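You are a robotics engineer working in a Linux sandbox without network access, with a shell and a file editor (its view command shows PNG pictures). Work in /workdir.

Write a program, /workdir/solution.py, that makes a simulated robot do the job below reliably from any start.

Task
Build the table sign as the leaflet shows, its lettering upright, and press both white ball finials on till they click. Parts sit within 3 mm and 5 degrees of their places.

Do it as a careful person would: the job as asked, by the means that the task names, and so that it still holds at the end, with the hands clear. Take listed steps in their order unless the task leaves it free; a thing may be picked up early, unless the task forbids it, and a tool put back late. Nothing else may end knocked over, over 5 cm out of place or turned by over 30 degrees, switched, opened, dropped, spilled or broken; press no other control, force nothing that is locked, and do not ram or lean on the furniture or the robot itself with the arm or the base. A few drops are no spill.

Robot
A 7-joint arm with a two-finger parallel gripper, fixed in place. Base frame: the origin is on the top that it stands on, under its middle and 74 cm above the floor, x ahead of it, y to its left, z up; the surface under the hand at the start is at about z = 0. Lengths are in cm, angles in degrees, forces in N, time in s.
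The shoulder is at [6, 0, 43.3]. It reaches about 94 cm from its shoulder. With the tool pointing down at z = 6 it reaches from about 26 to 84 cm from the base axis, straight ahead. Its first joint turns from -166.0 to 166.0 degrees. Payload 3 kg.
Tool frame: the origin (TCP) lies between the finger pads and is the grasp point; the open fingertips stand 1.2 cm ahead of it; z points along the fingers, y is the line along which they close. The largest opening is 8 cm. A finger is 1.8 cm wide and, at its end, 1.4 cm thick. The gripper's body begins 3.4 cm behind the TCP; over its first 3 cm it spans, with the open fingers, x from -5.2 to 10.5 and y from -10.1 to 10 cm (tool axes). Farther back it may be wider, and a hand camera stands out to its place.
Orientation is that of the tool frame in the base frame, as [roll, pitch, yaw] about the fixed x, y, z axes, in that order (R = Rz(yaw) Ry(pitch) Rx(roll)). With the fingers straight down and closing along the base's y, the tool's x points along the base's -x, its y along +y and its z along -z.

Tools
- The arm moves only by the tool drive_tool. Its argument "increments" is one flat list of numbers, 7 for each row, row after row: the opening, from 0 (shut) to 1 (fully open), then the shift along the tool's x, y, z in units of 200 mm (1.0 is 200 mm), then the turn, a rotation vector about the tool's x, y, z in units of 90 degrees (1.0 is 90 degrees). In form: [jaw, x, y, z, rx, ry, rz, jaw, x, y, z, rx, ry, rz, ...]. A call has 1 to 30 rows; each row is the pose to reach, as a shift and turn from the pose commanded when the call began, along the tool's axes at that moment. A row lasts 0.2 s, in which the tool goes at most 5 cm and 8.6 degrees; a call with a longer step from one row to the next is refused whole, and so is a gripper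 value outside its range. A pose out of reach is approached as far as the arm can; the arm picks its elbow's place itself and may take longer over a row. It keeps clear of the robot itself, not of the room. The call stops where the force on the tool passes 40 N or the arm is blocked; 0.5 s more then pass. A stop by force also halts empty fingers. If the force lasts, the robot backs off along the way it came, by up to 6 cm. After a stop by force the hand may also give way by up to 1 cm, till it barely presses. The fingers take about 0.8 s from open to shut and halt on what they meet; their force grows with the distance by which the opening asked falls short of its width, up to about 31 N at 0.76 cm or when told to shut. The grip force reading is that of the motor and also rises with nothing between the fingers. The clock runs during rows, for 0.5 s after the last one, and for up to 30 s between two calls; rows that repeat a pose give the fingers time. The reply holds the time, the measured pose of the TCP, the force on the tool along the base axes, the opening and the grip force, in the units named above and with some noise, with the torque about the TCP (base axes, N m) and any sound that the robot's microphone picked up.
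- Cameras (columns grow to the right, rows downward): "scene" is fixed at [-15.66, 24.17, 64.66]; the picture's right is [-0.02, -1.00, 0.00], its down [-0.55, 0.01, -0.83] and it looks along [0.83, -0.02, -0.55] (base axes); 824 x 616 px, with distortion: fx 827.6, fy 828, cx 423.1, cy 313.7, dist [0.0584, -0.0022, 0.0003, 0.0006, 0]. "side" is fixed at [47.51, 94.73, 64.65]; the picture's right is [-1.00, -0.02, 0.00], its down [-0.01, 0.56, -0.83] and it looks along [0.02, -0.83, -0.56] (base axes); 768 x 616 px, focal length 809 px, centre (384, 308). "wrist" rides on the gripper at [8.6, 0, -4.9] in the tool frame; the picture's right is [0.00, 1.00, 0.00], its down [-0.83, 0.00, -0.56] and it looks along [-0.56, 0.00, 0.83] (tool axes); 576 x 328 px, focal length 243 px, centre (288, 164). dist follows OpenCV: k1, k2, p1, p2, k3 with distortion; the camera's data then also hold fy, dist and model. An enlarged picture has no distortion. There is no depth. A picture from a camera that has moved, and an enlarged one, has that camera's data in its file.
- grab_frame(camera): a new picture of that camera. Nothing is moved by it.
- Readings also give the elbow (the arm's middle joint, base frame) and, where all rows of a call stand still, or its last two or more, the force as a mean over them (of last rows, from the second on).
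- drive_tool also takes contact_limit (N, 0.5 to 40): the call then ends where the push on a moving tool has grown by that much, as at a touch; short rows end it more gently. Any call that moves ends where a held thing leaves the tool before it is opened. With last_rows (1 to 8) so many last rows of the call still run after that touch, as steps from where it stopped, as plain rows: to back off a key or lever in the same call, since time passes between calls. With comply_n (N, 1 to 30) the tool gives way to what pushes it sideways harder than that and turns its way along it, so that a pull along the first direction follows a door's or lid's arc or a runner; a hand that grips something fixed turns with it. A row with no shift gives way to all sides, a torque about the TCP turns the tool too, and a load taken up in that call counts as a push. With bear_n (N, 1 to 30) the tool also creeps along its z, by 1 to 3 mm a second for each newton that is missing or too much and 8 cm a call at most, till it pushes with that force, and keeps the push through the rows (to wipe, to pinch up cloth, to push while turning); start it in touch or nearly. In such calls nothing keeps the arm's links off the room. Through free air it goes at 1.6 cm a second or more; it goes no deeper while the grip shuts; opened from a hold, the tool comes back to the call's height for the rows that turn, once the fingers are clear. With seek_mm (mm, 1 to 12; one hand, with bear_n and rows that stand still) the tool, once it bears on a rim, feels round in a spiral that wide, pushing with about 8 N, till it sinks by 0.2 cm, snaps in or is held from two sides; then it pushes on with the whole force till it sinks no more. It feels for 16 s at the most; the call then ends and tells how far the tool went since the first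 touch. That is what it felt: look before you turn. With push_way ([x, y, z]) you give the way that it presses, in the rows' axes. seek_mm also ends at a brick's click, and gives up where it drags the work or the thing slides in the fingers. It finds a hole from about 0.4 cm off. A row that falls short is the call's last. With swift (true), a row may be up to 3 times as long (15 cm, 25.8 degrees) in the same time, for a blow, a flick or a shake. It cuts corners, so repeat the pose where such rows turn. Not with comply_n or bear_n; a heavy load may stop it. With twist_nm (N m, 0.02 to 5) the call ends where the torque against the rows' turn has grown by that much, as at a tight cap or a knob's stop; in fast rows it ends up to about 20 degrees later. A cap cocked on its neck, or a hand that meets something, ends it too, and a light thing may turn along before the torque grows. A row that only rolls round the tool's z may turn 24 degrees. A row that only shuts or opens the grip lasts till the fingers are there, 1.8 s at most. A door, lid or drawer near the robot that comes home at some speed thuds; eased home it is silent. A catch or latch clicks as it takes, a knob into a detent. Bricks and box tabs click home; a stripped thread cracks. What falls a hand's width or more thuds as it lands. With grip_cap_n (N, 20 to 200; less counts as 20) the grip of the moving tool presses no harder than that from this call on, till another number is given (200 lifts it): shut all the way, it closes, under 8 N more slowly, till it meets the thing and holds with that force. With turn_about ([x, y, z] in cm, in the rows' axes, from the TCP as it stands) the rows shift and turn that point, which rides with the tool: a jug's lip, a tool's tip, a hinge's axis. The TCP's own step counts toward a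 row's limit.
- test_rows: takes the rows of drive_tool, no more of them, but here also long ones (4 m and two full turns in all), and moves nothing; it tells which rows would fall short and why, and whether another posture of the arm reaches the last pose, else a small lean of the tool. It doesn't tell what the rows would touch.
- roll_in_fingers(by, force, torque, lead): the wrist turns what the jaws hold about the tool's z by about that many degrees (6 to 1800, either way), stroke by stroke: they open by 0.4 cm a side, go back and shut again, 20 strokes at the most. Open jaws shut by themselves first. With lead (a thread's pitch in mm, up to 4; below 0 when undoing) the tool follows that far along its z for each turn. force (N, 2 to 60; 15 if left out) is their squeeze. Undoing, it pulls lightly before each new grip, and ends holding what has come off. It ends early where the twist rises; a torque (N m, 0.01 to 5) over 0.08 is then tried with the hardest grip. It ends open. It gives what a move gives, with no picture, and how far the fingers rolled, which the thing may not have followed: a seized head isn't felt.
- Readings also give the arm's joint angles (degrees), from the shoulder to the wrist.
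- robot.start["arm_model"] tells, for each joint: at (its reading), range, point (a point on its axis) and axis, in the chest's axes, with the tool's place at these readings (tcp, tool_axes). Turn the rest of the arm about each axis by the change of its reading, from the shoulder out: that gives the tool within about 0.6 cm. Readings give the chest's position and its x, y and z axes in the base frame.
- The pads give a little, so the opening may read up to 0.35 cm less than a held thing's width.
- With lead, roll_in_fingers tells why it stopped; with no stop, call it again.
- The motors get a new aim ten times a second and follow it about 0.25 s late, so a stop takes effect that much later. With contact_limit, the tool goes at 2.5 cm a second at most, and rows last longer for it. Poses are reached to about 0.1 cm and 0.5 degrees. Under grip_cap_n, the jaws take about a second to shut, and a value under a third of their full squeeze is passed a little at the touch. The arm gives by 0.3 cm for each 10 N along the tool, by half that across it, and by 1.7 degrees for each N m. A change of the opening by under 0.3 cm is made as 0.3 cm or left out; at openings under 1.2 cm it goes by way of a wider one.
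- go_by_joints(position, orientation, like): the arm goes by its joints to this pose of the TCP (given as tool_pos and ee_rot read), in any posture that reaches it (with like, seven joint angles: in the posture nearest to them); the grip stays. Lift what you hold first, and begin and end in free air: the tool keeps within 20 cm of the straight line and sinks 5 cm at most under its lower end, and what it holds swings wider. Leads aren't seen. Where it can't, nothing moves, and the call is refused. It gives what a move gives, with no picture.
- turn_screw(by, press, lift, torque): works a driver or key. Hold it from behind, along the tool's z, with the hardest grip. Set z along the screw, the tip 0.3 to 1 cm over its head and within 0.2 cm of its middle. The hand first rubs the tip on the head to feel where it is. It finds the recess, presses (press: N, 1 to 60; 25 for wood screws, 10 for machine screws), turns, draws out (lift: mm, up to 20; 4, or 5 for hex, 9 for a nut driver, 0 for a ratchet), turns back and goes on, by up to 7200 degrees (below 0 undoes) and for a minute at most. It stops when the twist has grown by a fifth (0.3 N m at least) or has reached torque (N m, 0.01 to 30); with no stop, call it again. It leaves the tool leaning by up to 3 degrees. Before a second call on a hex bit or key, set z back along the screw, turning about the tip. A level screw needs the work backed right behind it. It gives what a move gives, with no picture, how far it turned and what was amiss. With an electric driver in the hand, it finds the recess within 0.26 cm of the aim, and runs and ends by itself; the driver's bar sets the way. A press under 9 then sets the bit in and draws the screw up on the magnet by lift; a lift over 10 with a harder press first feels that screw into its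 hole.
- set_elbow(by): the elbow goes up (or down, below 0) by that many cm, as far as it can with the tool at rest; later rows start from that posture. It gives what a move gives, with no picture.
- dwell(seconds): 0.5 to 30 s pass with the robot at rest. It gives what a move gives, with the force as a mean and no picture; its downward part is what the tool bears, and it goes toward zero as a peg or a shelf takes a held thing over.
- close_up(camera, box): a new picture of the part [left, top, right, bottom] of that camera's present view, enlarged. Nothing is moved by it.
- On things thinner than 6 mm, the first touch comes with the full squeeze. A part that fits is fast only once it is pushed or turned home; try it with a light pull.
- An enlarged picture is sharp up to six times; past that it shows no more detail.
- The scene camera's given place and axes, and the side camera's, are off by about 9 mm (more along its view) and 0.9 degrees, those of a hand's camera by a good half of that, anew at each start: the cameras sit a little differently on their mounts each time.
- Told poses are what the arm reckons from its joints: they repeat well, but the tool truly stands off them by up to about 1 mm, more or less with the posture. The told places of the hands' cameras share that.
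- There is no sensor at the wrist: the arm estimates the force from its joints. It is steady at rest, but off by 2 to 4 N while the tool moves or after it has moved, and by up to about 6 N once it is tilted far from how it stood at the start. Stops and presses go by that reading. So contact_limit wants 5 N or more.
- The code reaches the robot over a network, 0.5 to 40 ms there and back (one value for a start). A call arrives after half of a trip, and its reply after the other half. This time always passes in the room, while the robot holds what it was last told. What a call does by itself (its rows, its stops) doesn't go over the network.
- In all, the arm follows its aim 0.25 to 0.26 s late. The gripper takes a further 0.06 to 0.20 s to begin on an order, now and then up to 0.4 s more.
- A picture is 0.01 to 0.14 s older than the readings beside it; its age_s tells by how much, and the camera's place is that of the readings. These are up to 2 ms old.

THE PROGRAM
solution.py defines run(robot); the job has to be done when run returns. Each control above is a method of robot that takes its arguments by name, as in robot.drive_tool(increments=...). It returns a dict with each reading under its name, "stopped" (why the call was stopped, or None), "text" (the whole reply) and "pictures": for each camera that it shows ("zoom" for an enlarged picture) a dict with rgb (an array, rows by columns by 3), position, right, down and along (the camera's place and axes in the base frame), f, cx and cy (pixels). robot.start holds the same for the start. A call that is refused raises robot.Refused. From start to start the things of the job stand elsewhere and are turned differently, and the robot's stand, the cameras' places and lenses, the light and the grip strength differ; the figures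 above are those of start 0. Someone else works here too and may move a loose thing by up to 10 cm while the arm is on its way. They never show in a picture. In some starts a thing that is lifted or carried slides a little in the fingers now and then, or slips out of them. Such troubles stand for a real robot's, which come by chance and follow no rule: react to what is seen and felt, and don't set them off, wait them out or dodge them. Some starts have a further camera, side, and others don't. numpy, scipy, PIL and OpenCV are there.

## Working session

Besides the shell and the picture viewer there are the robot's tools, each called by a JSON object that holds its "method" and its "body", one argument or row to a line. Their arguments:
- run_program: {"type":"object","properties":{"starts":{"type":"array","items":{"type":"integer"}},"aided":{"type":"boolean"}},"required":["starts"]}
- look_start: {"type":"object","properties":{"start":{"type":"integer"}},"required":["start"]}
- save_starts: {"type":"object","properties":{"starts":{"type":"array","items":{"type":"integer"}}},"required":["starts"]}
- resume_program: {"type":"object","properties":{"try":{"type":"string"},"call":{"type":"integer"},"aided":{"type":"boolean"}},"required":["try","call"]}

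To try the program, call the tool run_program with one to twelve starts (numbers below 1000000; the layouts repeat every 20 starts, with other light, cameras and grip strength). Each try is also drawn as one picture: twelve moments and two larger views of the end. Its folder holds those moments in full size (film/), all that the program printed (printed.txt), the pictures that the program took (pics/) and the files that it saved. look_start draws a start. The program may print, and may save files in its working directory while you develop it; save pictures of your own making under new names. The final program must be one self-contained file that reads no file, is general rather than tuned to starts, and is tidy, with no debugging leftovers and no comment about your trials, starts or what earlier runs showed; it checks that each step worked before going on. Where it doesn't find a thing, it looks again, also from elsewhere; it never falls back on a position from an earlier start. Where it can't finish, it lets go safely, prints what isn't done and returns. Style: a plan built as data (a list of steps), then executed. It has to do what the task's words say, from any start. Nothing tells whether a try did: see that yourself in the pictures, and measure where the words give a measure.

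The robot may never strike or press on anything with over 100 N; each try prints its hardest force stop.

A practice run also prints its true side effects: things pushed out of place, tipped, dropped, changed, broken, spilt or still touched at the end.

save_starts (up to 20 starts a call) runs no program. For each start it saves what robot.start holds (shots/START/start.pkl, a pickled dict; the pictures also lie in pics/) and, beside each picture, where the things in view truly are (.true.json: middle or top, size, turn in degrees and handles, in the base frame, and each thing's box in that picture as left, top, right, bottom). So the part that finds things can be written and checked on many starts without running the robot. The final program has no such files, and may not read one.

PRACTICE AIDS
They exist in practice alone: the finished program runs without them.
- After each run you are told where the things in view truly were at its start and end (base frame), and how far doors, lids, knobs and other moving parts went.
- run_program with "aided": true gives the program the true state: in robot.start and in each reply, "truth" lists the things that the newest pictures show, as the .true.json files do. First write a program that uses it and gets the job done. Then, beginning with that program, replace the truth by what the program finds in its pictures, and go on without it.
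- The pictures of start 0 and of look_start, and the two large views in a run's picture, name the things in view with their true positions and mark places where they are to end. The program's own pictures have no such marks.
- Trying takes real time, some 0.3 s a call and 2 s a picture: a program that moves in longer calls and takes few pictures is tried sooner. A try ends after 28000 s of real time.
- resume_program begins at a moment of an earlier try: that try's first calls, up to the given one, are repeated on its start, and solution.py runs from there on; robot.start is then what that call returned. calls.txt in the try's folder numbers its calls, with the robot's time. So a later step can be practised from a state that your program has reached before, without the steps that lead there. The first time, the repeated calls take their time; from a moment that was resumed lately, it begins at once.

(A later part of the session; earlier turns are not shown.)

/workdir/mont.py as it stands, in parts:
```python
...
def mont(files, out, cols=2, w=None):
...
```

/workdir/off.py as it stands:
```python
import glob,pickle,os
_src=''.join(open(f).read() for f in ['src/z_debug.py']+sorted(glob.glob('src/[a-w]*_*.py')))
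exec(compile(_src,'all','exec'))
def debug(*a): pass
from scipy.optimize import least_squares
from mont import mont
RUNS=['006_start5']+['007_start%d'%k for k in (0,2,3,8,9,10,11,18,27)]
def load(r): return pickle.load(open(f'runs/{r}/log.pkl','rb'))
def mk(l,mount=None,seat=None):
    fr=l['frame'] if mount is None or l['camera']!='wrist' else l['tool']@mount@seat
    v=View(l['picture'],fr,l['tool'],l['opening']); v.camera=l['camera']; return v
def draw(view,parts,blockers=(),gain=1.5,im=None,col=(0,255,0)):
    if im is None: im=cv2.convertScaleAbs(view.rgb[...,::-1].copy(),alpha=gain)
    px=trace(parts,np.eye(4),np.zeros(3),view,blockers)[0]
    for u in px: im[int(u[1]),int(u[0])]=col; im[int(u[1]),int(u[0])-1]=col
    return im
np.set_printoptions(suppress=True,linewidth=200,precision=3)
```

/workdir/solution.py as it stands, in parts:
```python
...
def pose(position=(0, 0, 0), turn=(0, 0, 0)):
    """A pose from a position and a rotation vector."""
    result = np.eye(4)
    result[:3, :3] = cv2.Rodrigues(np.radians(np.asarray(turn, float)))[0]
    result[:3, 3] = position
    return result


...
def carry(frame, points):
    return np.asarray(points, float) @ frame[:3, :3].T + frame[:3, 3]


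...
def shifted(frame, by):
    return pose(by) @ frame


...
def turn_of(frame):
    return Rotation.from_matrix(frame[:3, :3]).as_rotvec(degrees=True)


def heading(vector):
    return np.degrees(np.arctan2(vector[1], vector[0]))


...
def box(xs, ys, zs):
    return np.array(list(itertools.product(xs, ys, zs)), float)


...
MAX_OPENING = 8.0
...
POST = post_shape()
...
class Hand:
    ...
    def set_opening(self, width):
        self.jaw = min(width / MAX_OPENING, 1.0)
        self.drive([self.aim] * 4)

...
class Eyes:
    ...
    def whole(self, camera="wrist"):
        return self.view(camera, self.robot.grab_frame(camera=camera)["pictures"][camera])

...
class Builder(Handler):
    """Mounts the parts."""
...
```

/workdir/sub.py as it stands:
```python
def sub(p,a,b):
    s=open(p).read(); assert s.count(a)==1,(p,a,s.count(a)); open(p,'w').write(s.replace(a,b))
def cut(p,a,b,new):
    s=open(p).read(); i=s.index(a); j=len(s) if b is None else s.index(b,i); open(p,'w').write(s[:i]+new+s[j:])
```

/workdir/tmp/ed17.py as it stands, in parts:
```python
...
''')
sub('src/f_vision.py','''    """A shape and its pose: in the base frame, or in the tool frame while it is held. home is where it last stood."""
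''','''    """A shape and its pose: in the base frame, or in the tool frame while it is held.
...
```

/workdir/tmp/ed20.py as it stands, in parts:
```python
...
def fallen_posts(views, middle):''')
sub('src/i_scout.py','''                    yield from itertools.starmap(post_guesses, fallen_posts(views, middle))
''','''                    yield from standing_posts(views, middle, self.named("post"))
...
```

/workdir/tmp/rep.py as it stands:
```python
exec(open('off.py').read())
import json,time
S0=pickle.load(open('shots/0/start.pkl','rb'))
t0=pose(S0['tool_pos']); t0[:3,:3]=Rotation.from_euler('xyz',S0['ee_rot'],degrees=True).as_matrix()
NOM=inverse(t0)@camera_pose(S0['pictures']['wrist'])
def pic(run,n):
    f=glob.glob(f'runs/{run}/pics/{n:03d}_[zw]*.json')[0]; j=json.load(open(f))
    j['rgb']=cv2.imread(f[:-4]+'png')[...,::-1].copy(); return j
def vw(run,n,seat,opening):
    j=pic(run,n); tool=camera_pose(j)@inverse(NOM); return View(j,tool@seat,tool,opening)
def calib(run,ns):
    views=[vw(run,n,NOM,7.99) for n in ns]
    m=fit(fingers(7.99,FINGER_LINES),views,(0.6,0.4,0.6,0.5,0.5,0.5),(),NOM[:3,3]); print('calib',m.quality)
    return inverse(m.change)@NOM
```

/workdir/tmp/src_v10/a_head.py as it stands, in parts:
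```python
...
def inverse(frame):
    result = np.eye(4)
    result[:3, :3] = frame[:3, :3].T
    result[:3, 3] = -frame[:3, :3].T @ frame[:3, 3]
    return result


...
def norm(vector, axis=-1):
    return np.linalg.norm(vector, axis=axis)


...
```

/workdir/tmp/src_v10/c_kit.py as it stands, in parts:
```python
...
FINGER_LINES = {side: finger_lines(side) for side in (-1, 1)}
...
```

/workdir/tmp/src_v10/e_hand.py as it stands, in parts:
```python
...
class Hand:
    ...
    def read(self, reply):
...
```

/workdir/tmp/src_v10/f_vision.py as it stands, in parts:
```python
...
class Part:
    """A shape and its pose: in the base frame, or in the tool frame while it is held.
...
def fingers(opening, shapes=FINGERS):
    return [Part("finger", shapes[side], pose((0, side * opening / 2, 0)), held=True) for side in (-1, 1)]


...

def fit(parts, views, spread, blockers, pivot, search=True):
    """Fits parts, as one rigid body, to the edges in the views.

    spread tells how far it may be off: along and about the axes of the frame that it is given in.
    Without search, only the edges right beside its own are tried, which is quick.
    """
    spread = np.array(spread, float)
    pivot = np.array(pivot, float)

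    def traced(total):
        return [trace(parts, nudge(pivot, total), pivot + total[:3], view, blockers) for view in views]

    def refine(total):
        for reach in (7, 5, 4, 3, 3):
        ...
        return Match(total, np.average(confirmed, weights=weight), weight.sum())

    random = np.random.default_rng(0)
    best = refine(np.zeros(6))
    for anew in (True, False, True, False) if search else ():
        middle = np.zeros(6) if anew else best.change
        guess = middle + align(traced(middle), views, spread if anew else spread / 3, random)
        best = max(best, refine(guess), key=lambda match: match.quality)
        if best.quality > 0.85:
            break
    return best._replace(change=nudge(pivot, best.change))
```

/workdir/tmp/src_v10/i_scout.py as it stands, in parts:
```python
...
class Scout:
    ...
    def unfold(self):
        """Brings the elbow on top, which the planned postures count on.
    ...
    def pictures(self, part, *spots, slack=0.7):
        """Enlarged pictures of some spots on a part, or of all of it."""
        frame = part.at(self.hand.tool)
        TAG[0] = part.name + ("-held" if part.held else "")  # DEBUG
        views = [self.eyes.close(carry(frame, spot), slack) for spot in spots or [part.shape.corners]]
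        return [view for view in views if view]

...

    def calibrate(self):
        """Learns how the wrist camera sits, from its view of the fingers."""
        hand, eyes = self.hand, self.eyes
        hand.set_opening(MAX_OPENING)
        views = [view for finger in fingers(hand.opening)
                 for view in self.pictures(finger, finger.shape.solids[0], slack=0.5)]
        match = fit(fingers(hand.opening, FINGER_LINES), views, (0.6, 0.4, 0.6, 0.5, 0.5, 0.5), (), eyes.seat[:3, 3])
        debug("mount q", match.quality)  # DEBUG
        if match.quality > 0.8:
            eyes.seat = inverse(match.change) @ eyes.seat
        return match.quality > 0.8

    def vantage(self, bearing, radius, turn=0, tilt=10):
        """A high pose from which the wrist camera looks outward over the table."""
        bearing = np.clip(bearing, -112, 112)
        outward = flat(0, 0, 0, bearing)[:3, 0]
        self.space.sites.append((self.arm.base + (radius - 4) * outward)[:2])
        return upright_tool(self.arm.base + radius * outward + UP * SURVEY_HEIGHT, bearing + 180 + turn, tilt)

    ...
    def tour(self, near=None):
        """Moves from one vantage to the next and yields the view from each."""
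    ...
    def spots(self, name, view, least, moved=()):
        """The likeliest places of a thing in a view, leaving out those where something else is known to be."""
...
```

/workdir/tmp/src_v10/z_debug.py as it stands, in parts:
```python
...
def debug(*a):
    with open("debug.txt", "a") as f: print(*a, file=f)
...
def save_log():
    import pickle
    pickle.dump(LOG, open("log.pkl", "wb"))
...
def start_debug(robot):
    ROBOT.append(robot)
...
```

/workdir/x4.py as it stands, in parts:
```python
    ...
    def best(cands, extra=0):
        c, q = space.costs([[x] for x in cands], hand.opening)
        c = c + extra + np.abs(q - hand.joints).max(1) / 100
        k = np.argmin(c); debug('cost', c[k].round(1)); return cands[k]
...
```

View /workdir/tmp/v.png

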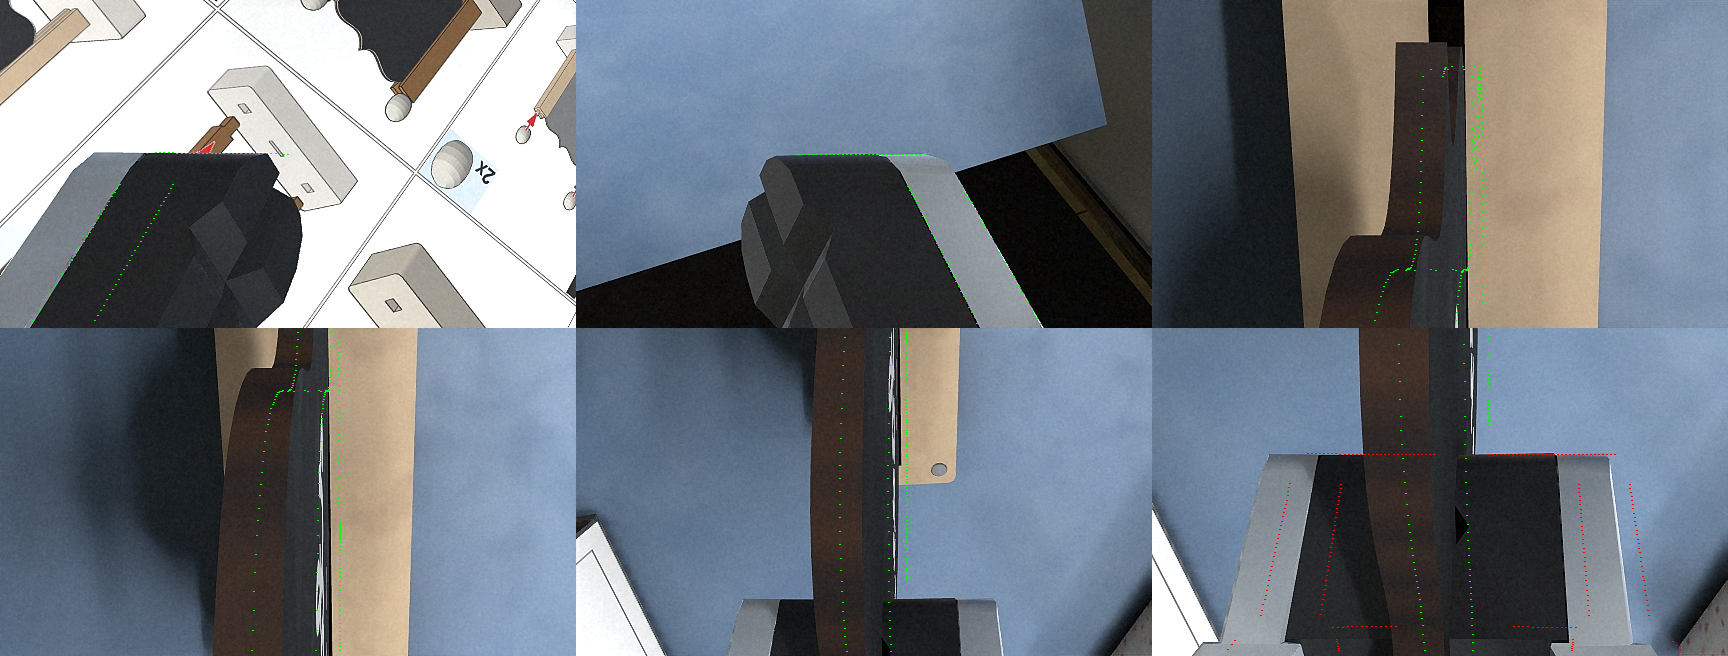

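```bash
cd /workdir && cat > tmp/r3.py <<'EOF'
exec(open('tmp/rep.py').read())
from multiprocessing import Pool
def job(d):
    R=d[5:]
    zs=sorted(int(os.path.basename(f).split('_')[0]) for f in glob.glob(d+'/pics/*_zoom.json'))[:2]
    if len(zs)<2 or zs[1]!=zs[0]+1: return R,None
    views=[vw(R,n,NOM,7.99) for n in zs]
    m=fit(fingers(7.99,FINGER_LINES),views,(0.6,0.4,0.6,0.5,0.5,0.5),(),NOM[:3,3])
    off=(inverse(m.change)@NOM-NOM)[:3,3]
    try: w=[vw(R,zs[1]+1,NOM,7.99)]
    except Exception: return R,None
    mw=fit(fingers(7.99,FINGER_LINES),w,(0.6,0.4,0.6,0.5,0.5,0.5),(),NOM[:3,3])
    offw=(inverse(mw.change)@NOM-NOM)[:3,3]
    return R,(m.quality,m.count,off,mw.quality,offw)
if __name__=='__main__':
    ds=sorted(d for d in glob.glob('runs/0[2-5]*_start*') if int(d.split('start')[1])>=100)
    with Pool(2) as p: res=[r for r in p.map(job,ds) if r[1]]
    print(len(res)); offs=np.array([r[1][2] for r in res]); print('std',offs.std(0),'max',abs(offs).max(0))
    for R,(q,n,o,qw,ow) in sorted(res,key=lambda r:r[1][0]):
        if q<0.945 or norm(o-ow)>0.3 or n<150: print(R,'q %.2f n %d'%(q,n),o.round(2),'wide q %.2f'%qw,ow.round(2))
    print(np.percentile([r[1][1] for r in res],[0,5,25,50,100]))
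EOF
time OMP_NUM_THREADS=1 python3 tmp/r3.py
```

```text
125
std [0.417 0.301 0.524] max [1.197 0.859 1.333]
046_start554 q 0.00 n 0 [0. 0. 0.] wide q 0.00 [0. 0. 0.]
053_start602 q 0.86 n 164 [-0.15  0.35  1.22] wide q 0.89 [-0.49  0.51  1.45]
045_start558 q 0.87 n 147 [-0.01  0.11  1.33] wide q 0.87 [-0.01  0.15  1.22]
048_start591 q 0.87 n 158 [ 0.01 -0.11  1.11] wide q 0.87 [ 0.03 -0.04  1.08]
038_start521 q 0.88 n 184 [-0.08  0.02  0.93] wide q 0.98 [-0.08  0.13  0.92]
034_start457 q 0.93 n 215 [-0.76  0.56  1.01] wide q 0.92 [-0.78  0.57  0.98]
053_start604 q 0.93 n 298 [ 0.33  0.16 -0.27] wide q 0.84 [ 0.31  0.2  -0.31]
034_start471 q 0.94 n 214 [0.22 0.47 0.62] wide q 0.91 [0.21 0.51 0.61]
053_start606 q 0.94 n 289 [-0.36  0.02  0.26] wide q 0.88 [-0.34 -0.03  0.25]
042_start547 q 0.94 n 287 [-0.39  0.25  0.24] wide q 0.92 [-0.38  0.26  0.26]
038_start537 q 0.94 n 300 [ 0.14  0.23 -0.55] wide q 0.89 [ 0.13  0.31 -0.56]
039_start457 q 0.94 n 215 [-0.76  0.55  1.01] wide q 0.92 [-0.78  0.57  0.98]
048_start585 q 0.94 n 297 [ 0.47  0.53 -0.26] wide q 0.84 [ 0.49  0.49 -0.25]
048_start587 q 0.94 n 293 [-0.18  0.03  0.1 ] wide q 0.86 [-0.17  0.02  0.1 ]
036_start514 q 0.94 n 299 [ 0.25 -0.11 -0.37] wide q 0.89 [ 0.26 -0.14 -0.39]
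[  0.    198.582 239.495 289.882 305.214]
real	1m39.239s
user	2m49.051s
sys	0m10.389s
```

```bash
cd /workdir && cat > tmp/r4.py <<'EOF'
exec(open('tmp/rep.py').read())
ims=[]
for R in ('053_start602','045_start558','048_start591','038_start521'):
    d='runs/'+R
    zs=sorted(int(os.path.basename(f).split('_')[0]) for f in glob.glob(d+'/pics/*_zoom.json'))[:2]
    seat=calib(R,zs)
    ims+=[draw(vw(R,n,seat,7.99),fingers(7.99,FINGER_LINES)) for n in zs+[zs[1]+1]]
mont(ims,'tmp/v.png',3,576)
EOF
python3 tmp/r4.py; cat runs/045_start558/printed.txt runs/048_start591/printed.txt runs/038_start521/printed.txt
```

```text
calib 0.8610044717787377
calib 0.8651906733706219
calib 0.8714241025132815
calib 0.8833846142887285
The sign is built.
The sign is built.
The sign is built.
```

View /workdir/tmp/v.png

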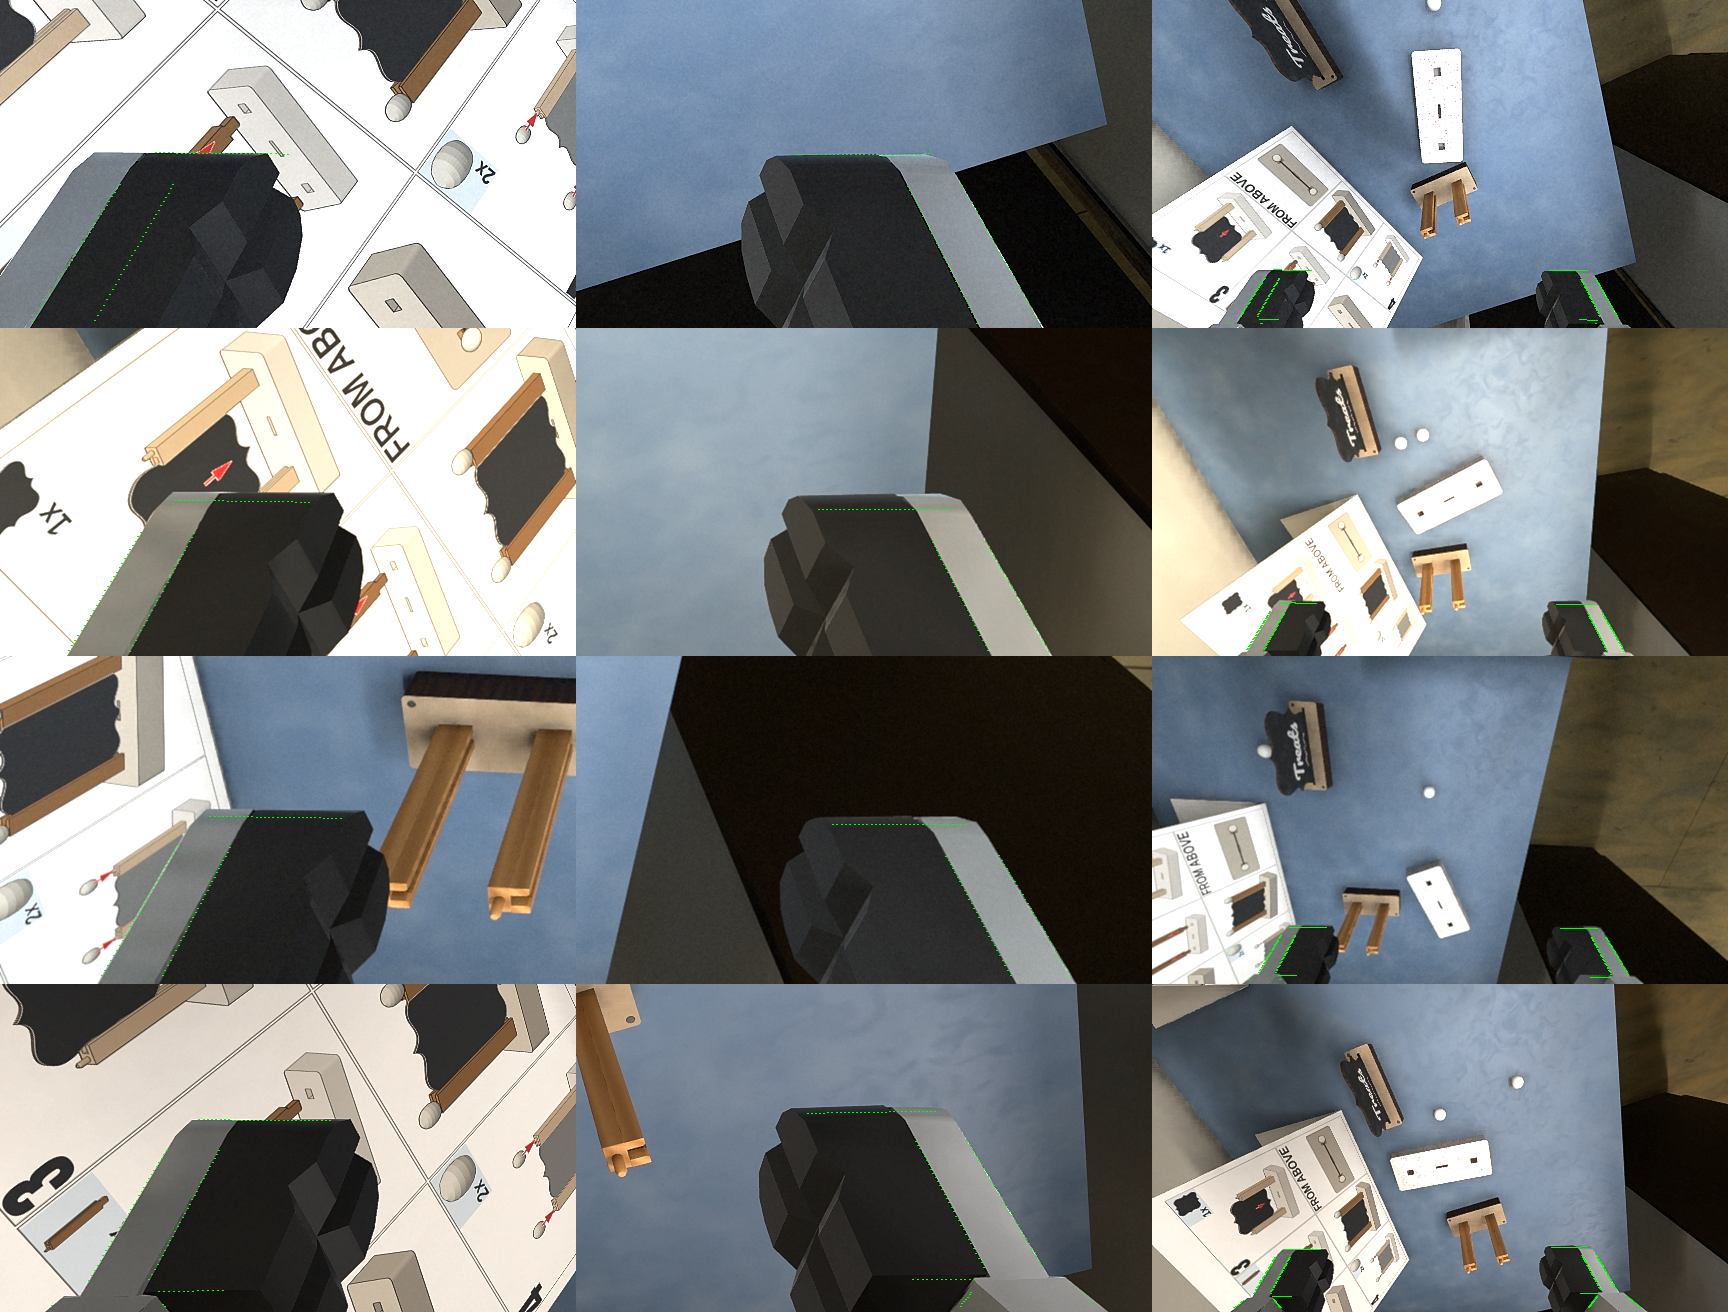

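```bash
cd /workdir && cat > tmp/ed21.py <<'EOF'
from sub import *
cut('src/i_scout.py','    def calibrate(self):','    def vantage(','''    def calibrate(self):
        """Learns how the wrist camera sits, from its view of the fingers: roughly, then closely. Tells if it did."""
        hand, eyes = self.hand, self.eyes
        hand.set_opening(MAX_OPENING)
        told = eyes.seat
        for slack in (1.5, 0.5):
            views = [view for finger in fingers(hand.opening)
                     for view in self.pictures(finger, finger.shape.solids[0], slack=slack)]
            match = fit(fingers(hand.opening, FINGER_LINES), views, (0.6, 0.4, 0.6, 0.5, 0.5, 0.5), (),
                        eyes.seat[:3, 3], enough=0.93)
            eyes.seat = inverse(match.change) @ eyes.seat
            debug("mount q %.3f n %d" % match[1:], (eyes.seat - told)[:3, 3].round(3), turn_of(eyes.seat @ inverse(told)).round(2))  # DEBUG
        if match.quality < 0.9:
            eyes.seat = told
        return match.quality >= 0.9

''')
sub('src/f_vision.py','def fit(parts, views, spread, blockers, pivot, search=True):','def fit(parts, views, spread, blockers, pivot, search=True, enough=0.85):')
sub('src/f_vision.py','if best.quality > 0.85:','if best.quality > enough:')
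sub('src/f_vision.py','''    Without search, only the edges right beside its own are tried, which is quick.
''','''    The search ends at a quality that is enough; without it, only the edges right beside its own are tried.
''')
EOF
PYTHONPATH=. python3 tmp/ed21.py && ./build.sh && cat >> solution.py <<'EOF'

def run(robot):
    start_debug(robot)
    b = Builder(robot)
    b.unfold()
    told = b.eyes.seat
    for k, view in enumerate(itertools.islice(b.tour(), 2)):
        b.eyes.seat = told
        ok = b.calibrate()
        b.hand.set_opening(1.5)
        views = b.pictures(Part("x", POST, np.eye(4), True), box((-0.9, 0.9), (-2.2, 2.2), (-0.45, 1.2)), slack=0.3)
        m = fit(fingers(b.hand.opening, FINGER_LINES), views, (0.1, 0.1, 0.1, 0.01, 0.01, 0.01), (), b.eyes.seat[:3, 3])
        debug("  check", ok, "q %.2f" % m.quality, carry(m.change, (0, 0, 0)).round(3))
    save_log()
EOF
```

```text
(no output)
```

{"method": "run_program", "body": {
  "starts": [602,558,591,521,457,471,604,585],
  "aided": true
}}

```text
start 602: the program ran to its end; ended at 38 s after 33 calls; force stops 0; side effects: none; picture: runs/054_start602/film.png
truly, at the start (base frame, cm): terrazzo sign foot middle [42.1, -17.1, 1.6], turned -22.0 degrees; grooved post middle [57.5, -20.3, 8.0], turned -90.0 degrees; grooved post middle [57.5, -26.7, 8.0], turned -90.0 degrees; treats chalkboard middle [22.0, -32.5, 7.2], turned 180.0 degrees; white ball finial middle [10.9, -29.5, 1.1], turned 143.0 degrees; white ball finial middle [26.5, -10.5, 1.1], turned 149.0 degrees; pink letter block middle [-1.0, -25.3, 1.5], turned 180.0 degrees; red letter block middle [-7.0, -25.7, 1.5], turned 0.0 degrees; yellow letter block middle [-0.5, -18.5, 1.5], turned -90.0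 degrees; leaflet middle [-21.0, -54.4, 13.3], turned 180.0 degrees
truly, at the end (base frame, cm): terrazzo sign foot middle [42.1, -17.1, 1.6], turned -22.0 degrees; grooved post middle [57.5, -20.3, 8.0], turned -90.0 degrees; grooved post middle [57.5, -26.7, 8.0], turned -90.0 degrees; treats chalkboard middle [22.0, -32.5, 7.2], turned 180.0 degrees; white ball finial middle [10.9, -29.5, 1.1], turned 143.0 degrees; white ball finial middle [26.5, -10.5, 1.1], turned 149.0 degrees; leaflet middle [-21.0, -54.4, 13.3], turned 180.0 degrees; red letter block middle [-7.0, -25.7, 1.5], turned 0.0 degrees; pink letter block middle [-1.0, -25.3, 1.5], turned 180.0 degrees; black keeper frame middle [-21.0, -31.0, 1.5], turned 180.0 degrees; purple letter block middle [-6.8, -19.0, 1.5], turned 180.0 degrees; yellow letter block middle [-0.5, -18.5, 1.5], turned -90.0 degrees

start 558: the program ran to its end; ended at 39 s after 33 calls; force stops 0; side effects: none; picture: runs/054_start558/film.png
truly, at the start (base frame, cm): terrazzo sign foot middle [14.0, 51.0, 1.6], turned 19.0 degrees; grooved post middle [15.3, 67.5, 8.0], turned 0.0 degrees; grooved post middle [21.7, 67.5, 8.0], turned 0.0 degrees; treats chalkboard middle [27.5, 32.0, 7.2], turned -90.0 degrees; white ball finial middle [16.7, 37.9, 1.1], turned -175.0 degrees; white ball finial middle [21.1, 38.6, 1.1], turned 81.0 degrees
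truly, at the end (base frame, cm): terrazzo sign foot middle [14.0, 51.0, 1.6], turned 19.0 degrees; grooved post middle [15.3, 67.5, 8.0], turned 0.0 degrees; grooved post middle [21.7, 67.5, 8.0], turned 0.0 degrees; treats chalkboard middle [27.5, 32.0, 7.2], turned -90.0 degrees; white ball finial middle [16.7, 37.9, 1.1], turned -175.0 degrees; white ball finial middle [21.1, 38.6, 1.1], turned 81.0 degrees

start 591: the program ran to its end; ended at 32 s after 33 calls; force stops 0; side effects: none; picture: runs/054_start591/film.png
truly, at the start (base frame, cm): terrazzo sign foot middle [2.3, 70.7, 1.6], turned 115.0 degrees; grooved post middle [15.3, 72.5, 8.0], turned 0.0 degrees; grooved post middle [21.7, 72.5, 8.0], turned 0.0 degrees; treats chalkboard middle [27.5, 37.0, 7.2], turned -90.0 degrees; white ball finial middle [36.7, 38.2, 1.1], turned -58.0 degrees; white ball finial middle [6.1, 44.2, 1.1], turned -39.0 degrees; pink letter block middle [20.3, 14.0, 1.5], turned -90.0 degrees; yellow letter block middle [13.5, 14.5, 1.5], turned 0.0 degrees; red letter block middle [20.7, 8.0, 1.5], turned 90.0 degrees; leaflet middle [48.8, 70.0, 13.3], turned -89.0 degrees
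truly, at the end (base frame, cm): terrazzo sign foot middle [2.3, 70.7, 1.6], turned 115.0 degrees; grooved post middle [15.3, 72.5, 8.0], turned 0.0 degrees; grooved post middle [21.7, 72.5, 8.0], turned 0.0 degrees; treats chalkboard middle [27.5, 37.0, 7.2], turned -90.0 degrees; white ball finial middle [36.7, 38.2, 1.1], turned -58.0 degrees; white ball finial middle [6.1, 44.2, 1.1], turned -39.0 degrees; leaflet middle [49.4, -6.0, 13.3], turned -90.0 degrees

start 521: the program ran to its end; ended at 30 s after 33 calls; force stops 0; side effects: none; picture: runs/054_start521/film.png
truly, at the start (base frame, cm): terrazzo sign foot middle [54.4, 24.3, 1.6], turned 127.0 degrees; grooved post middle [62.1, 40.4, 8.0], turned -45.0 degrees; grooved post middle [66.6, 35.9, 8.0], turned -45.0 degrees; treats chalkboard middle [45.6, 6.7, 7.2], turned -135.0 degrees; white ball finial middle [45.1, 19.5, 1.1], turned -17.0 degrees; white ball finial middle [33.4, 29.9, 1.1], turned -69.0 degrees; yellow letter block middle [19.8, 0.7, 1.5], turned -45.0 degrees; pink letter block middle [24.3, -4.5, 1.5], turned -135.0 degrees
truly, at the end (base frame, cm): terrazzo sign foot middle [54.4, 24.3, 1.6], turned 127.0 degrees; grooved post middle [62.1, 40.4, 8.0], turned -45.0 degrees; grooved post middle [66.6, 35.9, 8.0], turned -45.0 degrees; treats chalkboard middle [45.6, 6.7, 7.2], turned -135.0 degrees; white ball finial middle [45.1, 19.5, 1.1], turned -17.0 degrees; white ball finial middle [33.4, 29.9, 1.1], turned -69.0 degrees

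start 457: the program crashed; ended at 22 s after 18 calls; force stops 0; side effects: none; picture: runs/054_start457/film.png
truly, at the start (base frame, cm): terrazzo sign foot middle [3.1, 58.8, 1.6], turned 86.0 degrees; grooved post middle [15.3, 72.5, 8.0], turned 0.0 degrees; grooved post middle [21.7, 72.5, 8.0], turned 0.0 degrees; treats chalkboard middle [27.5, 37.0, 7.2], turned -90.0 degrees; white ball finial middle [19.7, 40.2, 1.1], turned 32.0 degrees; white ball finial middle [13.5, 56.0, 1.1], turned 158.0 degrees
truly, at the end (base frame, cm): terrazzo sign foot middle [3.1, 58.8, 1.6], turned 86.0 degrees; grooved post middle [15.3, 72.5, 8.0], turned 0.0 degrees; grooved post middle [21.7, 72.5, 8.0], turned 0.0 degrees; treats chalkboard middle [27.5, 37.0, 7.2], turned -90.0 degrees; white ball finial middle [19.7, 40.2, 1.1], turned 32.0 degrees; white ball finial middle [13.5, 56.0, 1.1], turned 158.0 degrees
Traceback (most recent call last):
  File "solution.py", line 1921, in run
    b.unfold()
    ~~~~~~~~^^
  File "solution.py", line 1114, in unfold
    raise Trouble("the arm cannot get its elbow on top")
<run_path>.Trouble: the arm cannot get its elbow on top

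start 471: the program ran to its end; ended at 36 s after 33 calls; force stops 0; side effects: none; picture: runs/054_start471/film.png
truly, at the start (base frame, cm): terrazzo sign foot middle [2.3, 70.7, 1.6], turned 115.0 degrees; grooved post middle [15.3, 72.5, 8.0], turned 0.0 degrees; grooved post middle [21.7, 72.5, 8.0], turned 0.0 degrees; treats chalkboard middle [27.5, 37.0, 7.2], turned -90.0 degrees; white ball finial middle [36.7, 38.2, 1.1], turned -58.0 degrees; white ball finial middle [6.1, 44.2, 1.1], turned -39.0 degrees
truly, at the end (base frame, cm): terrazzo sign foot middle [2.3, 70.7, 1.6], turned 115.0 degrees; grooved post middle [15.3, 72.5, 8.0], turned 0.0 degrees; grooved post middle [21.7, 72.5, 8.0], turned 0.0 degrees; treats chalkboard middle [27.5, 37.0, 7.2], turned -90.0 degrees; white ball finial middle [36.7, 38.2, 1.1], turned -58.0 degrees; white ball finial middle [6.1, 44.2, 1.1], turned -39.0 degrees; pink letter block middle [20.3, 14.0, 1.5], turned -90.0 degrees; yellow letter block middle [13.5, 14.5, 1.5], turned 0.0 degrees

start 604: the program ran to its end; ended at 35 s after 33 calls; force stops 0; side effects: none; picture: runs/054_start604/film.png
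truly, at the start (base frame, cm): terrazzo sign foot middle [41.5, 29.4, 1.6], turned 120.0 degrees; grooved post middle [69.2, 40.4, 8.0], turned -45.0 degrees; grooved post middle [73.7, 35.9, 8.0], turned -45.0 degrees; treats chalkboard middle [52.7, 6.7, 7.2], turned -135.0 degrees; white ball finial middle [68.1, 33.2, 1.1], turned -8.0 degrees; white ball finial middle [44.6, 7.3, 1.1], turned -81.0 degrees; leaflet middle [84.3, 13.3, 13.3], turned -154.0 degrees; pink letter block middle [31.3, -4.5, 1.5], turned -135.0 degrees; yellow letter block middle [26.9, 0.7, 1.5], turned -45.0 degrees; red letter block middle [27.4, -9.0, 1.5], turned 45.0 degrees; purple letter block middle [22.8, -4.1, 1.5], turned -135.0 degrees
truly, at the end (base frame, cm): terrazzo sign foot middle [41.5, 29.4, 1.6], turned 120.0 degrees; grooved post middle [69.2, 40.4, 8.0], turned -45.0 degrees; grooved post middle [73.7, 35.9, 8.0], turned -45.0 degrees; treats chalkboard middle [52.7, 6.7, 7.2], turned -135.0 degrees; white ball finial middle [68.1, 33.2, 1.1], turned -8.0 degrees; white ball finial middle [44.6, 7.3, 1.1], turned -81.0 degrees; pink letter block middle [31.3, -4.5, 1.5], turned -135.0 degrees; leaflet middle [37.7, -39.2, 13.3], turned -135.0 degrees; red letter block middle [27.4, -9.0, 1.5], turned 45.0 degrees

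start 585: the program ran to its end; ended at 32 s after 33 calls; force stops 0; side effects: none; picture: runs/054_start585/film.png
truly, at the start (base frame, cm): terrazzo sign foot middle [15.5, 56.9, 1.6], turned -144.0 degrees; grooved post middle [20.3, 77.5, 8.0], turned 0.0 degrees; grooved post middle [26.7, 77.5, 8.0], turned 0.0 degrees; treats chalkboard middle [32.5, 42.0, 7.2], turned -90.0 degrees; white ball finial middle [19.1, 69.6, 1.1], turned 70.0 degrees; white ball finial middle [24.7, 30.8, 1.1], turned -38.0 degrees; yellow letter block middle [18.5, 19.5, 1.5], turned 0.0 degrees; pink letter block middle [25.3, 19.0, 1.5], turned -90.0 degrees; purple letter block middle [19.0, 13.2, 1.5], turned -90.0 degrees; red letter block middle [25.7, 13.0, 1.5], turned 90.0 degrees
truly, at the end (base frame, cm): terrazzo sign foot middle [15.5, 56.9, 1.6], turned -144.0 degrees; grooved post middle [20.3, 77.5, 8.0], turned 0.0 degrees; grooved post middle [26.7, 77.5, 8.0], turned 0.0 degrees; treats chalkboard middle [32.5, 42.0, 7.2], turned -90.0 degrees; white ball finial middle [19.1, 69.6, 1.1], turned 70.0 degrees; white ball finial middle [24.7, 30.8, 1.1], turned -38.0 degrees; pink letter block middle [25.3, 19.0, 1.5], turned -90.0 degrees; red letter block middle [25.7, 13.0, 1.5], turned 90.0 degrees; yellow letter block middle [18.5, 19.5, 1.5], turned 0.0 degrees
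```

```bash
cd /workdir && for d in runs/054_*; do echo $d; grep -E 'mount q|check' $d/debug.txt; done
```

```text
runs/054_start457
runs/054_start471
mount q 0.967 n 249 [0.214 0.422 0.553] [-0.5  -0.04  0.  ]
mount q 0.967 n 251 [0.22  0.365 0.547] [-0.61 -0.   -0.24]
  check True q 0.90 [-0.005  0.003  0.003]
mount q 0.948 n 249 [0.229 0.407 0.554] [-0.51 -0.07 -0.05]
mount q 0.944 n 252 [0.233 0.364 0.55 ] [-0.6  -0.05 -0.23]
  check True q 0.98 [ 0.005 -0.001  0.001]
runs/054_start521
mount q 0.956 n 215 [-0.039  0.017  0.892] [-0.8  0.   0.1]
mount q 0.965 n 217 [-0.037 -0.031  0.889] [-0.9   0.02 -0.1 ]
  check True q 0.95 [ 0.006 -0.016 -0.   ]
mount q 0.986 n 215 [-0.03   0.049  0.908] [-0.73 -0.13  0.24]
mount q 0.971 n 217 [-0.028  0.005  0.91 ] [-0.83 -0.13  0.05]
  check True q 0.95 [-0.003 -0.009  0.004]
runs/054_start558
mount q 0.352 n 308 [-0.006 -1.086 -1.357] [ 0.41 -0.31  0.05]
mount q 0.348 n 308 [ 0.044 -1.058 -1.395] [ 0.39 -0.24  0.07]
  check False q 0.19 [ 0.109 -0.144  0.221]
mount q 0.975 n 183 [0.058 0.203 1.272] [ 0.23 -0.29  0.19]
mount q 0.966 n 184 [0.078 0.197 1.315] [ 0.25 -0.57  0.15]
  check True q 0.95 [-0.002 -0.009 -0.   ]
runs/054_start585
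mount q 0.950 n 297 [ 0.507  0.437 -0.258] [-0.16  0.3  -0.12]
mount q 0.970 n 297 [ 0.494  0.482 -0.259] [-0.07  0.33  0.07]
  check True q 0.95 [-0.019 -0.008  0.014]
mount q 0.920 n 297 [ 0.501  0.481 -0.249] [-0.07  0.26  0.07]
mount q 0.930 n 297 [ 0.492  0.509 -0.253] [-0.02  0.3   0.19]
  check True q 0.96 [-0.032 -0.004  0.019]
runs/054_start591
mount q 0.942 n 191 [ 0.074 -0.088  1.092] [ 0.37  0.19 -0.22]
mount q 0.953 n 193 [ 0.082 -0.098  1.112] [ 0.35  0.04 -0.26]
  check True q 0.90 [-0.005  0.003  0.008]
mount q 0.950 n 191 [ 0.083 -0.094  1.097] [ 0.38  0.13 -0.25]
mount q 0.946 n 192 [ 0.09  -0.079  1.113] [ 0.42  0.02 -0.19]
  check True q 0.89 [ 0.015  0.004 -0.004]
runs/054_start602
mount q 0.273 n 312 [ 1.267  0.603 -1.761] [-0.63 -0.05  0.5 ]
mount q 0.347 n 313 [ 1.524  0.769 -1.922] [-0.96 -0.16  0.69]
  check False q 0.26 [ 0.065  0.204 -0.059]
mount q 0.697 n 188 [-0.086  0.4    1.336] [-0.06 -0.2   0.39]
mount q 0.964 n 188 [-0.394  0.487  1.509] [-0.09 -0.68 -0.31]
  check True q 0.97 [-0.007 -0.005 -0.   ]
runs/054_start604
mount q 0.926 n 298 [ 0.349  0.07  -0.316] [-0.17 -0.06  0.02]
mount q 0.957 n 298 [ 0.351  0.067 -0.307] [-0.19 -0.11  0.02]
  check True q 0.96 [-0.023  0.004  0.017]
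mount q 0.883 n 298 [ 0.359  0.026 -0.307] [-0.29 -0.14 -0.15]
mount q 0.913 n 298 [ 0.362  0.011 -0.296] [-0.32 -0.19 -0.21]
  check True q 0.94 [ 0.024 -0.005 -0.013]
```

```bash
cd /workdir && cat > tmp/ed22.py <<'EOF'
from sub import *
cut('src/i_scout.py','    def calibrate(self):','    def vantage(','''    def see_fingers(self, slack):
        """Moves the wrist camera's seat to where its view of the fingers puts it. Tells how well they then fit."""
        hand, eyes = self.hand, self.eyes
        views = [view for finger in fingers(hand.opening)
                 for view in self.pictures(finger, finger.shape.solids[0], slack=slack)]
        spread = (0.6, 0.4, 0.6, 0.5, 0.5, 0.5)
        match = fit(fingers(hand.opening, FINGER_LINES), views, spread, (), eyes.seat[:3, 3], enough=0.93)
        eyes.seat = inverse(match.change) @ eyes.seat
        debug("mount q %.3f n %d" % match[1:], eyes.seat[:3, 3].round(3), turn_of(inverse(match.change)).round(2))  # DEBUG
        return match.quality

    def calibrate(self):
        """Learns how the wrist camera sits: first roughly where, then closely. Tells whether it did."""
        eyes, told = self.eyes, self.eyes.seat
        self.hand.set_opening(MAX_OPENING)
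        for guess in ((0, 0, 0), (0, 0, 1), (0, 0, -1), (-1, 0, 0.5), (1, 0, -0.5)):
            eyes.seat = shifted(told, guess)
            if self.see_fingers(1.5) > 0.6:
                eyes.seat = shifted(told, (eyes.seat - told)[:3, 3])
                if self.see_fingers(0.5) > 0.9:
                    return True
        eyes.seat = told
        return False

''')
EOF
PYTHONPATH=. python3 tmp/ed22.py && ./build.sh && cat >> solution.py <<'EOF'

def run(robot):
    start_debug(robot)
    b = Builder(robot)
    scene = b.eyes.whole("scene")
    sight = scene.eye - scene.frame[:3, 2] * scene.eye[2] / scene.frame[2, 2]
    foot = next(b.spots("foot", scene, 0.58), pose(sight))
    b.bearing = heading(foot[:3, 3] - b.arm.base)
    b.unfold()
    told = b.eyes.seat
    for k, view in enumerate(itertools.islice(b.tour(), 2)):
        b.eyes.seat = told
        ok = b.calibrate()
        b.hand.set_opening(1.5)
        views = b.pictures(Part("x", POST, np.eye(4), True), box((-0.9, 0.9), (-2.2, 2.2), (-0.45, 1.2)), slack=0.3)
        m = fit(fingers(b.hand.opening, FINGER_LINES), views, (0.1, 0.1, 0.1, 0.01, 0.01, 0.01), (), b.eyes.seat[:3, 3])
        debug("  check", ok, "q %.2f" % m.quality, carry(m.change, (0, 0, 0)).round(3))
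    save_log()
EOF
```

```text
(no output)
```

{"method": "run_program", "body": {
  "starts": [602,558,457,604],
  "aided": true
}}

```text
start 602: the program ran to its end; ended at 37 s after 34 calls; force stops 0; side effects: none; picture: runs/055_start602/film.png
truly, at the start (base frame, cm): terrazzo sign foot middle [42.1, -17.1, 1.6], turned -22.0 degrees; grooved post middle [57.5, -20.3, 8.0], turned -90.0 degrees; grooved post middle [57.5, -26.7, 8.0], turned -90.0 degrees; treats chalkboard middle [22.0, -32.5, 7.2], turned 180.0 degrees; white ball finial middle [10.9, -29.5, 1.1], turned 143.0 degrees; white ball finial middle [26.5, -10.5, 1.1], turned 149.0 degrees; pink letter block middle [-1.0, -25.3, 1.5], turned 180.0 degrees; red letter block middle [-7.0, -25.7, 1.5], turned 0.0 degrees; yellow letter block middle [-0.5, -18.5, 1.5], turned -90.0 degrees; leaflet middle [-21.0, -54.4, 13.3], turned 180.0 degrees
truly, at the end (base frame, cm): terrazzo sign foot middle [42.1, -17.1, 1.6], turned -22.0 degrees; grooved post middle [57.5, -20.3, 8.0], turned -90.0 degrees; grooved post middle [57.5, -26.7, 8.0], turned -90.0 degrees; treats chalkboard middle [22.0, -32.5, 7.2], turned 180.0 degrees; white ball finial middle [10.9, -29.5, 1.1], turned 143.0 degrees; white ball finial middle [26.5, -10.5, 1.1], turned 149.0 degrees

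start 558: the program ran to its end; ended at 37 s after 34 calls; force stops 0; side effects: none; picture: runs/055_start558/film.png
truly, at the start (base frame, cm): terrazzo sign foot middle [14.0, 51.0, 1.6], turned 19.0 degrees; grooved post middle [15.3, 67.5, 8.0], turned 0.0 degrees; grooved post middle [21.7, 67.5, 8.0], turned 0.0 degrees; treats chalkboard middle [27.5, 32.0, 7.2], turned -90.0 degrees; white ball finial middle [16.7, 37.9, 1.1], turned -175.0 degrees; white ball finial middle [21.1, 38.6, 1.1], turned 81.0 degrees
truly, at the end (base frame, cm): terrazzo sign foot middle [14.0, 51.0, 1.6], turned 19.0 degrees; grooved post middle [15.3, 67.5, 8.0], turned 0.0 degrees; grooved post middle [21.7, 67.5, 8.0], turned 0.0 degrees; treats chalkboard middle [27.5, 32.0, 7.2], turned -90.0 degrees; white ball finial middle [16.7, 37.9, 1.1], turned -175.0 degrees; white ball finial middle [21.1, 38.6, 1.1], turned 81.0 degrees

start 457: the program ran to its end; ended at 50 s after 49 calls; force stops 0; side effects: none; picture: runs/055_start457/film.png
truly, at the start (base frame, cm): terrazzo sign foot middle [3.1, 58.8, 1.6], turned 86.0 degrees; grooved post middle [15.3, 72.5, 8.0], turned 0.0 degrees; grooved post middle [21.7, 72.5, 8.0], turned 0.0 degrees; treats chalkboard middle [27.5, 37.0, 7.2], turned -90.0 degrees; white ball finial middle [19.7, 40.2, 1.1], turned 32.0 degrees; white ball finial middle [13.5, 56.0, 1.1], turned 158.0 degrees
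truly, at the end (base frame, cm): terrazzo sign foot middle [3.1, 58.8, 1.6], turned 86.0 degrees; grooved post middle [15.3, 72.5, 8.0], turned 0.0 degrees; grooved post middle [21.7, 72.5, 8.0], turned 0.0 degrees; treats chalkboard middle [27.5, 37.0, 7.2], turned -90.0 degrees; white ball finial middle [19.7, 40.2, 1.1], turned 32.0 degrees; white ball finial middle [13.5, 56.0, 1.1], turned 158.0 degrees

start 604: the program ran to its end; ended at 35 s after 34 calls; force stops 0; side effects: none; picture: runs/055_start604/film.png
truly, at the start (base frame, cm): terrazzo sign foot middle [41.5, 29.4, 1.6], turned 120.0 degrees; grooved post middle [69.2, 40.4, 8.0], turned -45.0 degrees; grooved post middle [73.7, 35.9, 8.0], turned -45.0 degrees; treats chalkboard middle [52.7, 6.7, 7.2], turned -135.0 degrees; white ball finial middle [68.1, 33.2, 1.1], turned -8.0 degrees; white ball finial middle [44.6, 7.3, 1.1], turned -81.0 degrees; leaflet middle [84.3, 13.3, 13.3], turned -154.0 degrees; pink letter block middle [31.3, -4.5, 1.5], turned -135.0 degrees; yellow letter block middle [26.9, 0.7, 1.5], turned -45.0 degrees; red letter block middle [27.4, -9.0, 1.5], turned 45.0 degrees; purple letter block middle [22.8, -4.1, 1.5], turned -135.0 degrees
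truly, at the end (base frame, cm): terrazzo sign foot middle [41.5, 29.4, 1.6], turned 120.0 degrees; grooved post middle [69.2, 40.4, 8.0], turned -45.0 degrees; grooved post middle [73.7, 35.9, 8.0], turned -45.0 degrees; treats chalkboard middle [52.7, 6.7, 7.2], turned -135.0 degrees; white ball finial middle [68.1, 33.2, 1.1], turned -8.0 degrees; white ball finial middle [44.6, 7.3, 1.1], turned -81.0 degrees; pink letter block middle [31.3, -4.5, 1.5], turned -135.0 degrees; yellow letter block middle [26.9, 0.7, 1.5], turned -45.0 degrees
```

```bash
cd /workdir && for d in runs/055_*; do echo $d; grep -E 'mount q|check' $d/debug.txt; done
```

```text
runs/055_start457
mount q 0.963 n 255 [ 7.85   0.596 -3.963] [-0.27 -0.19  0.63]
mount q 0.961 n 262 [ 7.849  0.588 -3.964] [-0.28 -0.18  0.59]
  check True q 0.96 [ 0.012  0.005 -0.005]
mount q 0.958 n 257 [ 7.861  0.527 -3.968] [-0.41 -0.19  0.32]
mount q 0.951 n 262 [ 7.862  0.528 -3.964] [-0.41 -0.21  0.32]
  check True q 0.94 [-0.002 -0.01   0.004]
runs/055_start558
mount q 0.938 n 184 [ 8.631  0.15  -3.695] [ 0.1  -0.19  0.15]
mount q 0.926 n 179 [ 8.632  0.099 -3.702] [-0.06 -0.18 -0.06]
  check True q 0.92 [ 0.003 -0.021 -0.005]
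mount q 0.944 n 183 [ 8.636  0.143 -3.686] [ 0.18 -0.24  0.09]
mount q 0.914 n 185 [ 8.644  0.142 -3.667] [ 0.22 -0.35  0.06]
  check True q 0.90 [-0.009 -0.014 -0.   ]
runs/055_start602
mount q 0.694 n 189 [ 8.484  0.341 -3.634] [ 0.18 -0.05  0.07]
mount q 0.902 n 183 [ 8.146  0.453 -3.505] [-0.18 -0.08 -0.39]
  check True q 0.93 [ 0.003 -0.009 -0.007]
mount q 0.966 n 187 [ 8.153  0.479 -3.485] [-0.08 -0.19 -0.29]
mount q 0.903 n 176 [ 8.156  0.45  -3.494] [-0.18 -0.18 -0.41]
  check True q 0.90 [-0.005 -0.013 -0.012]
runs/055_start604
mount q 0.891 n 298 [ 8.954  0.159 -5.231] [-0.1   0.06  0.2 ]
mount q 0.937 n 298 [ 8.96   0.138 -5.218] [-0.15 -0.02  0.11]
  check True q 0.95 [-0.031  0.005  0.02 ]
mount q 0.905 n 298 [ 8.984  0.085 -5.213] [-0.24 -0.11 -0.13]
mount q 0.945 n 298 [ 8.98   0.094 -5.214] [-0.23 -0.09 -0.09]
  check True q 0.95 [ 0.027  0.001 -0.013]
```

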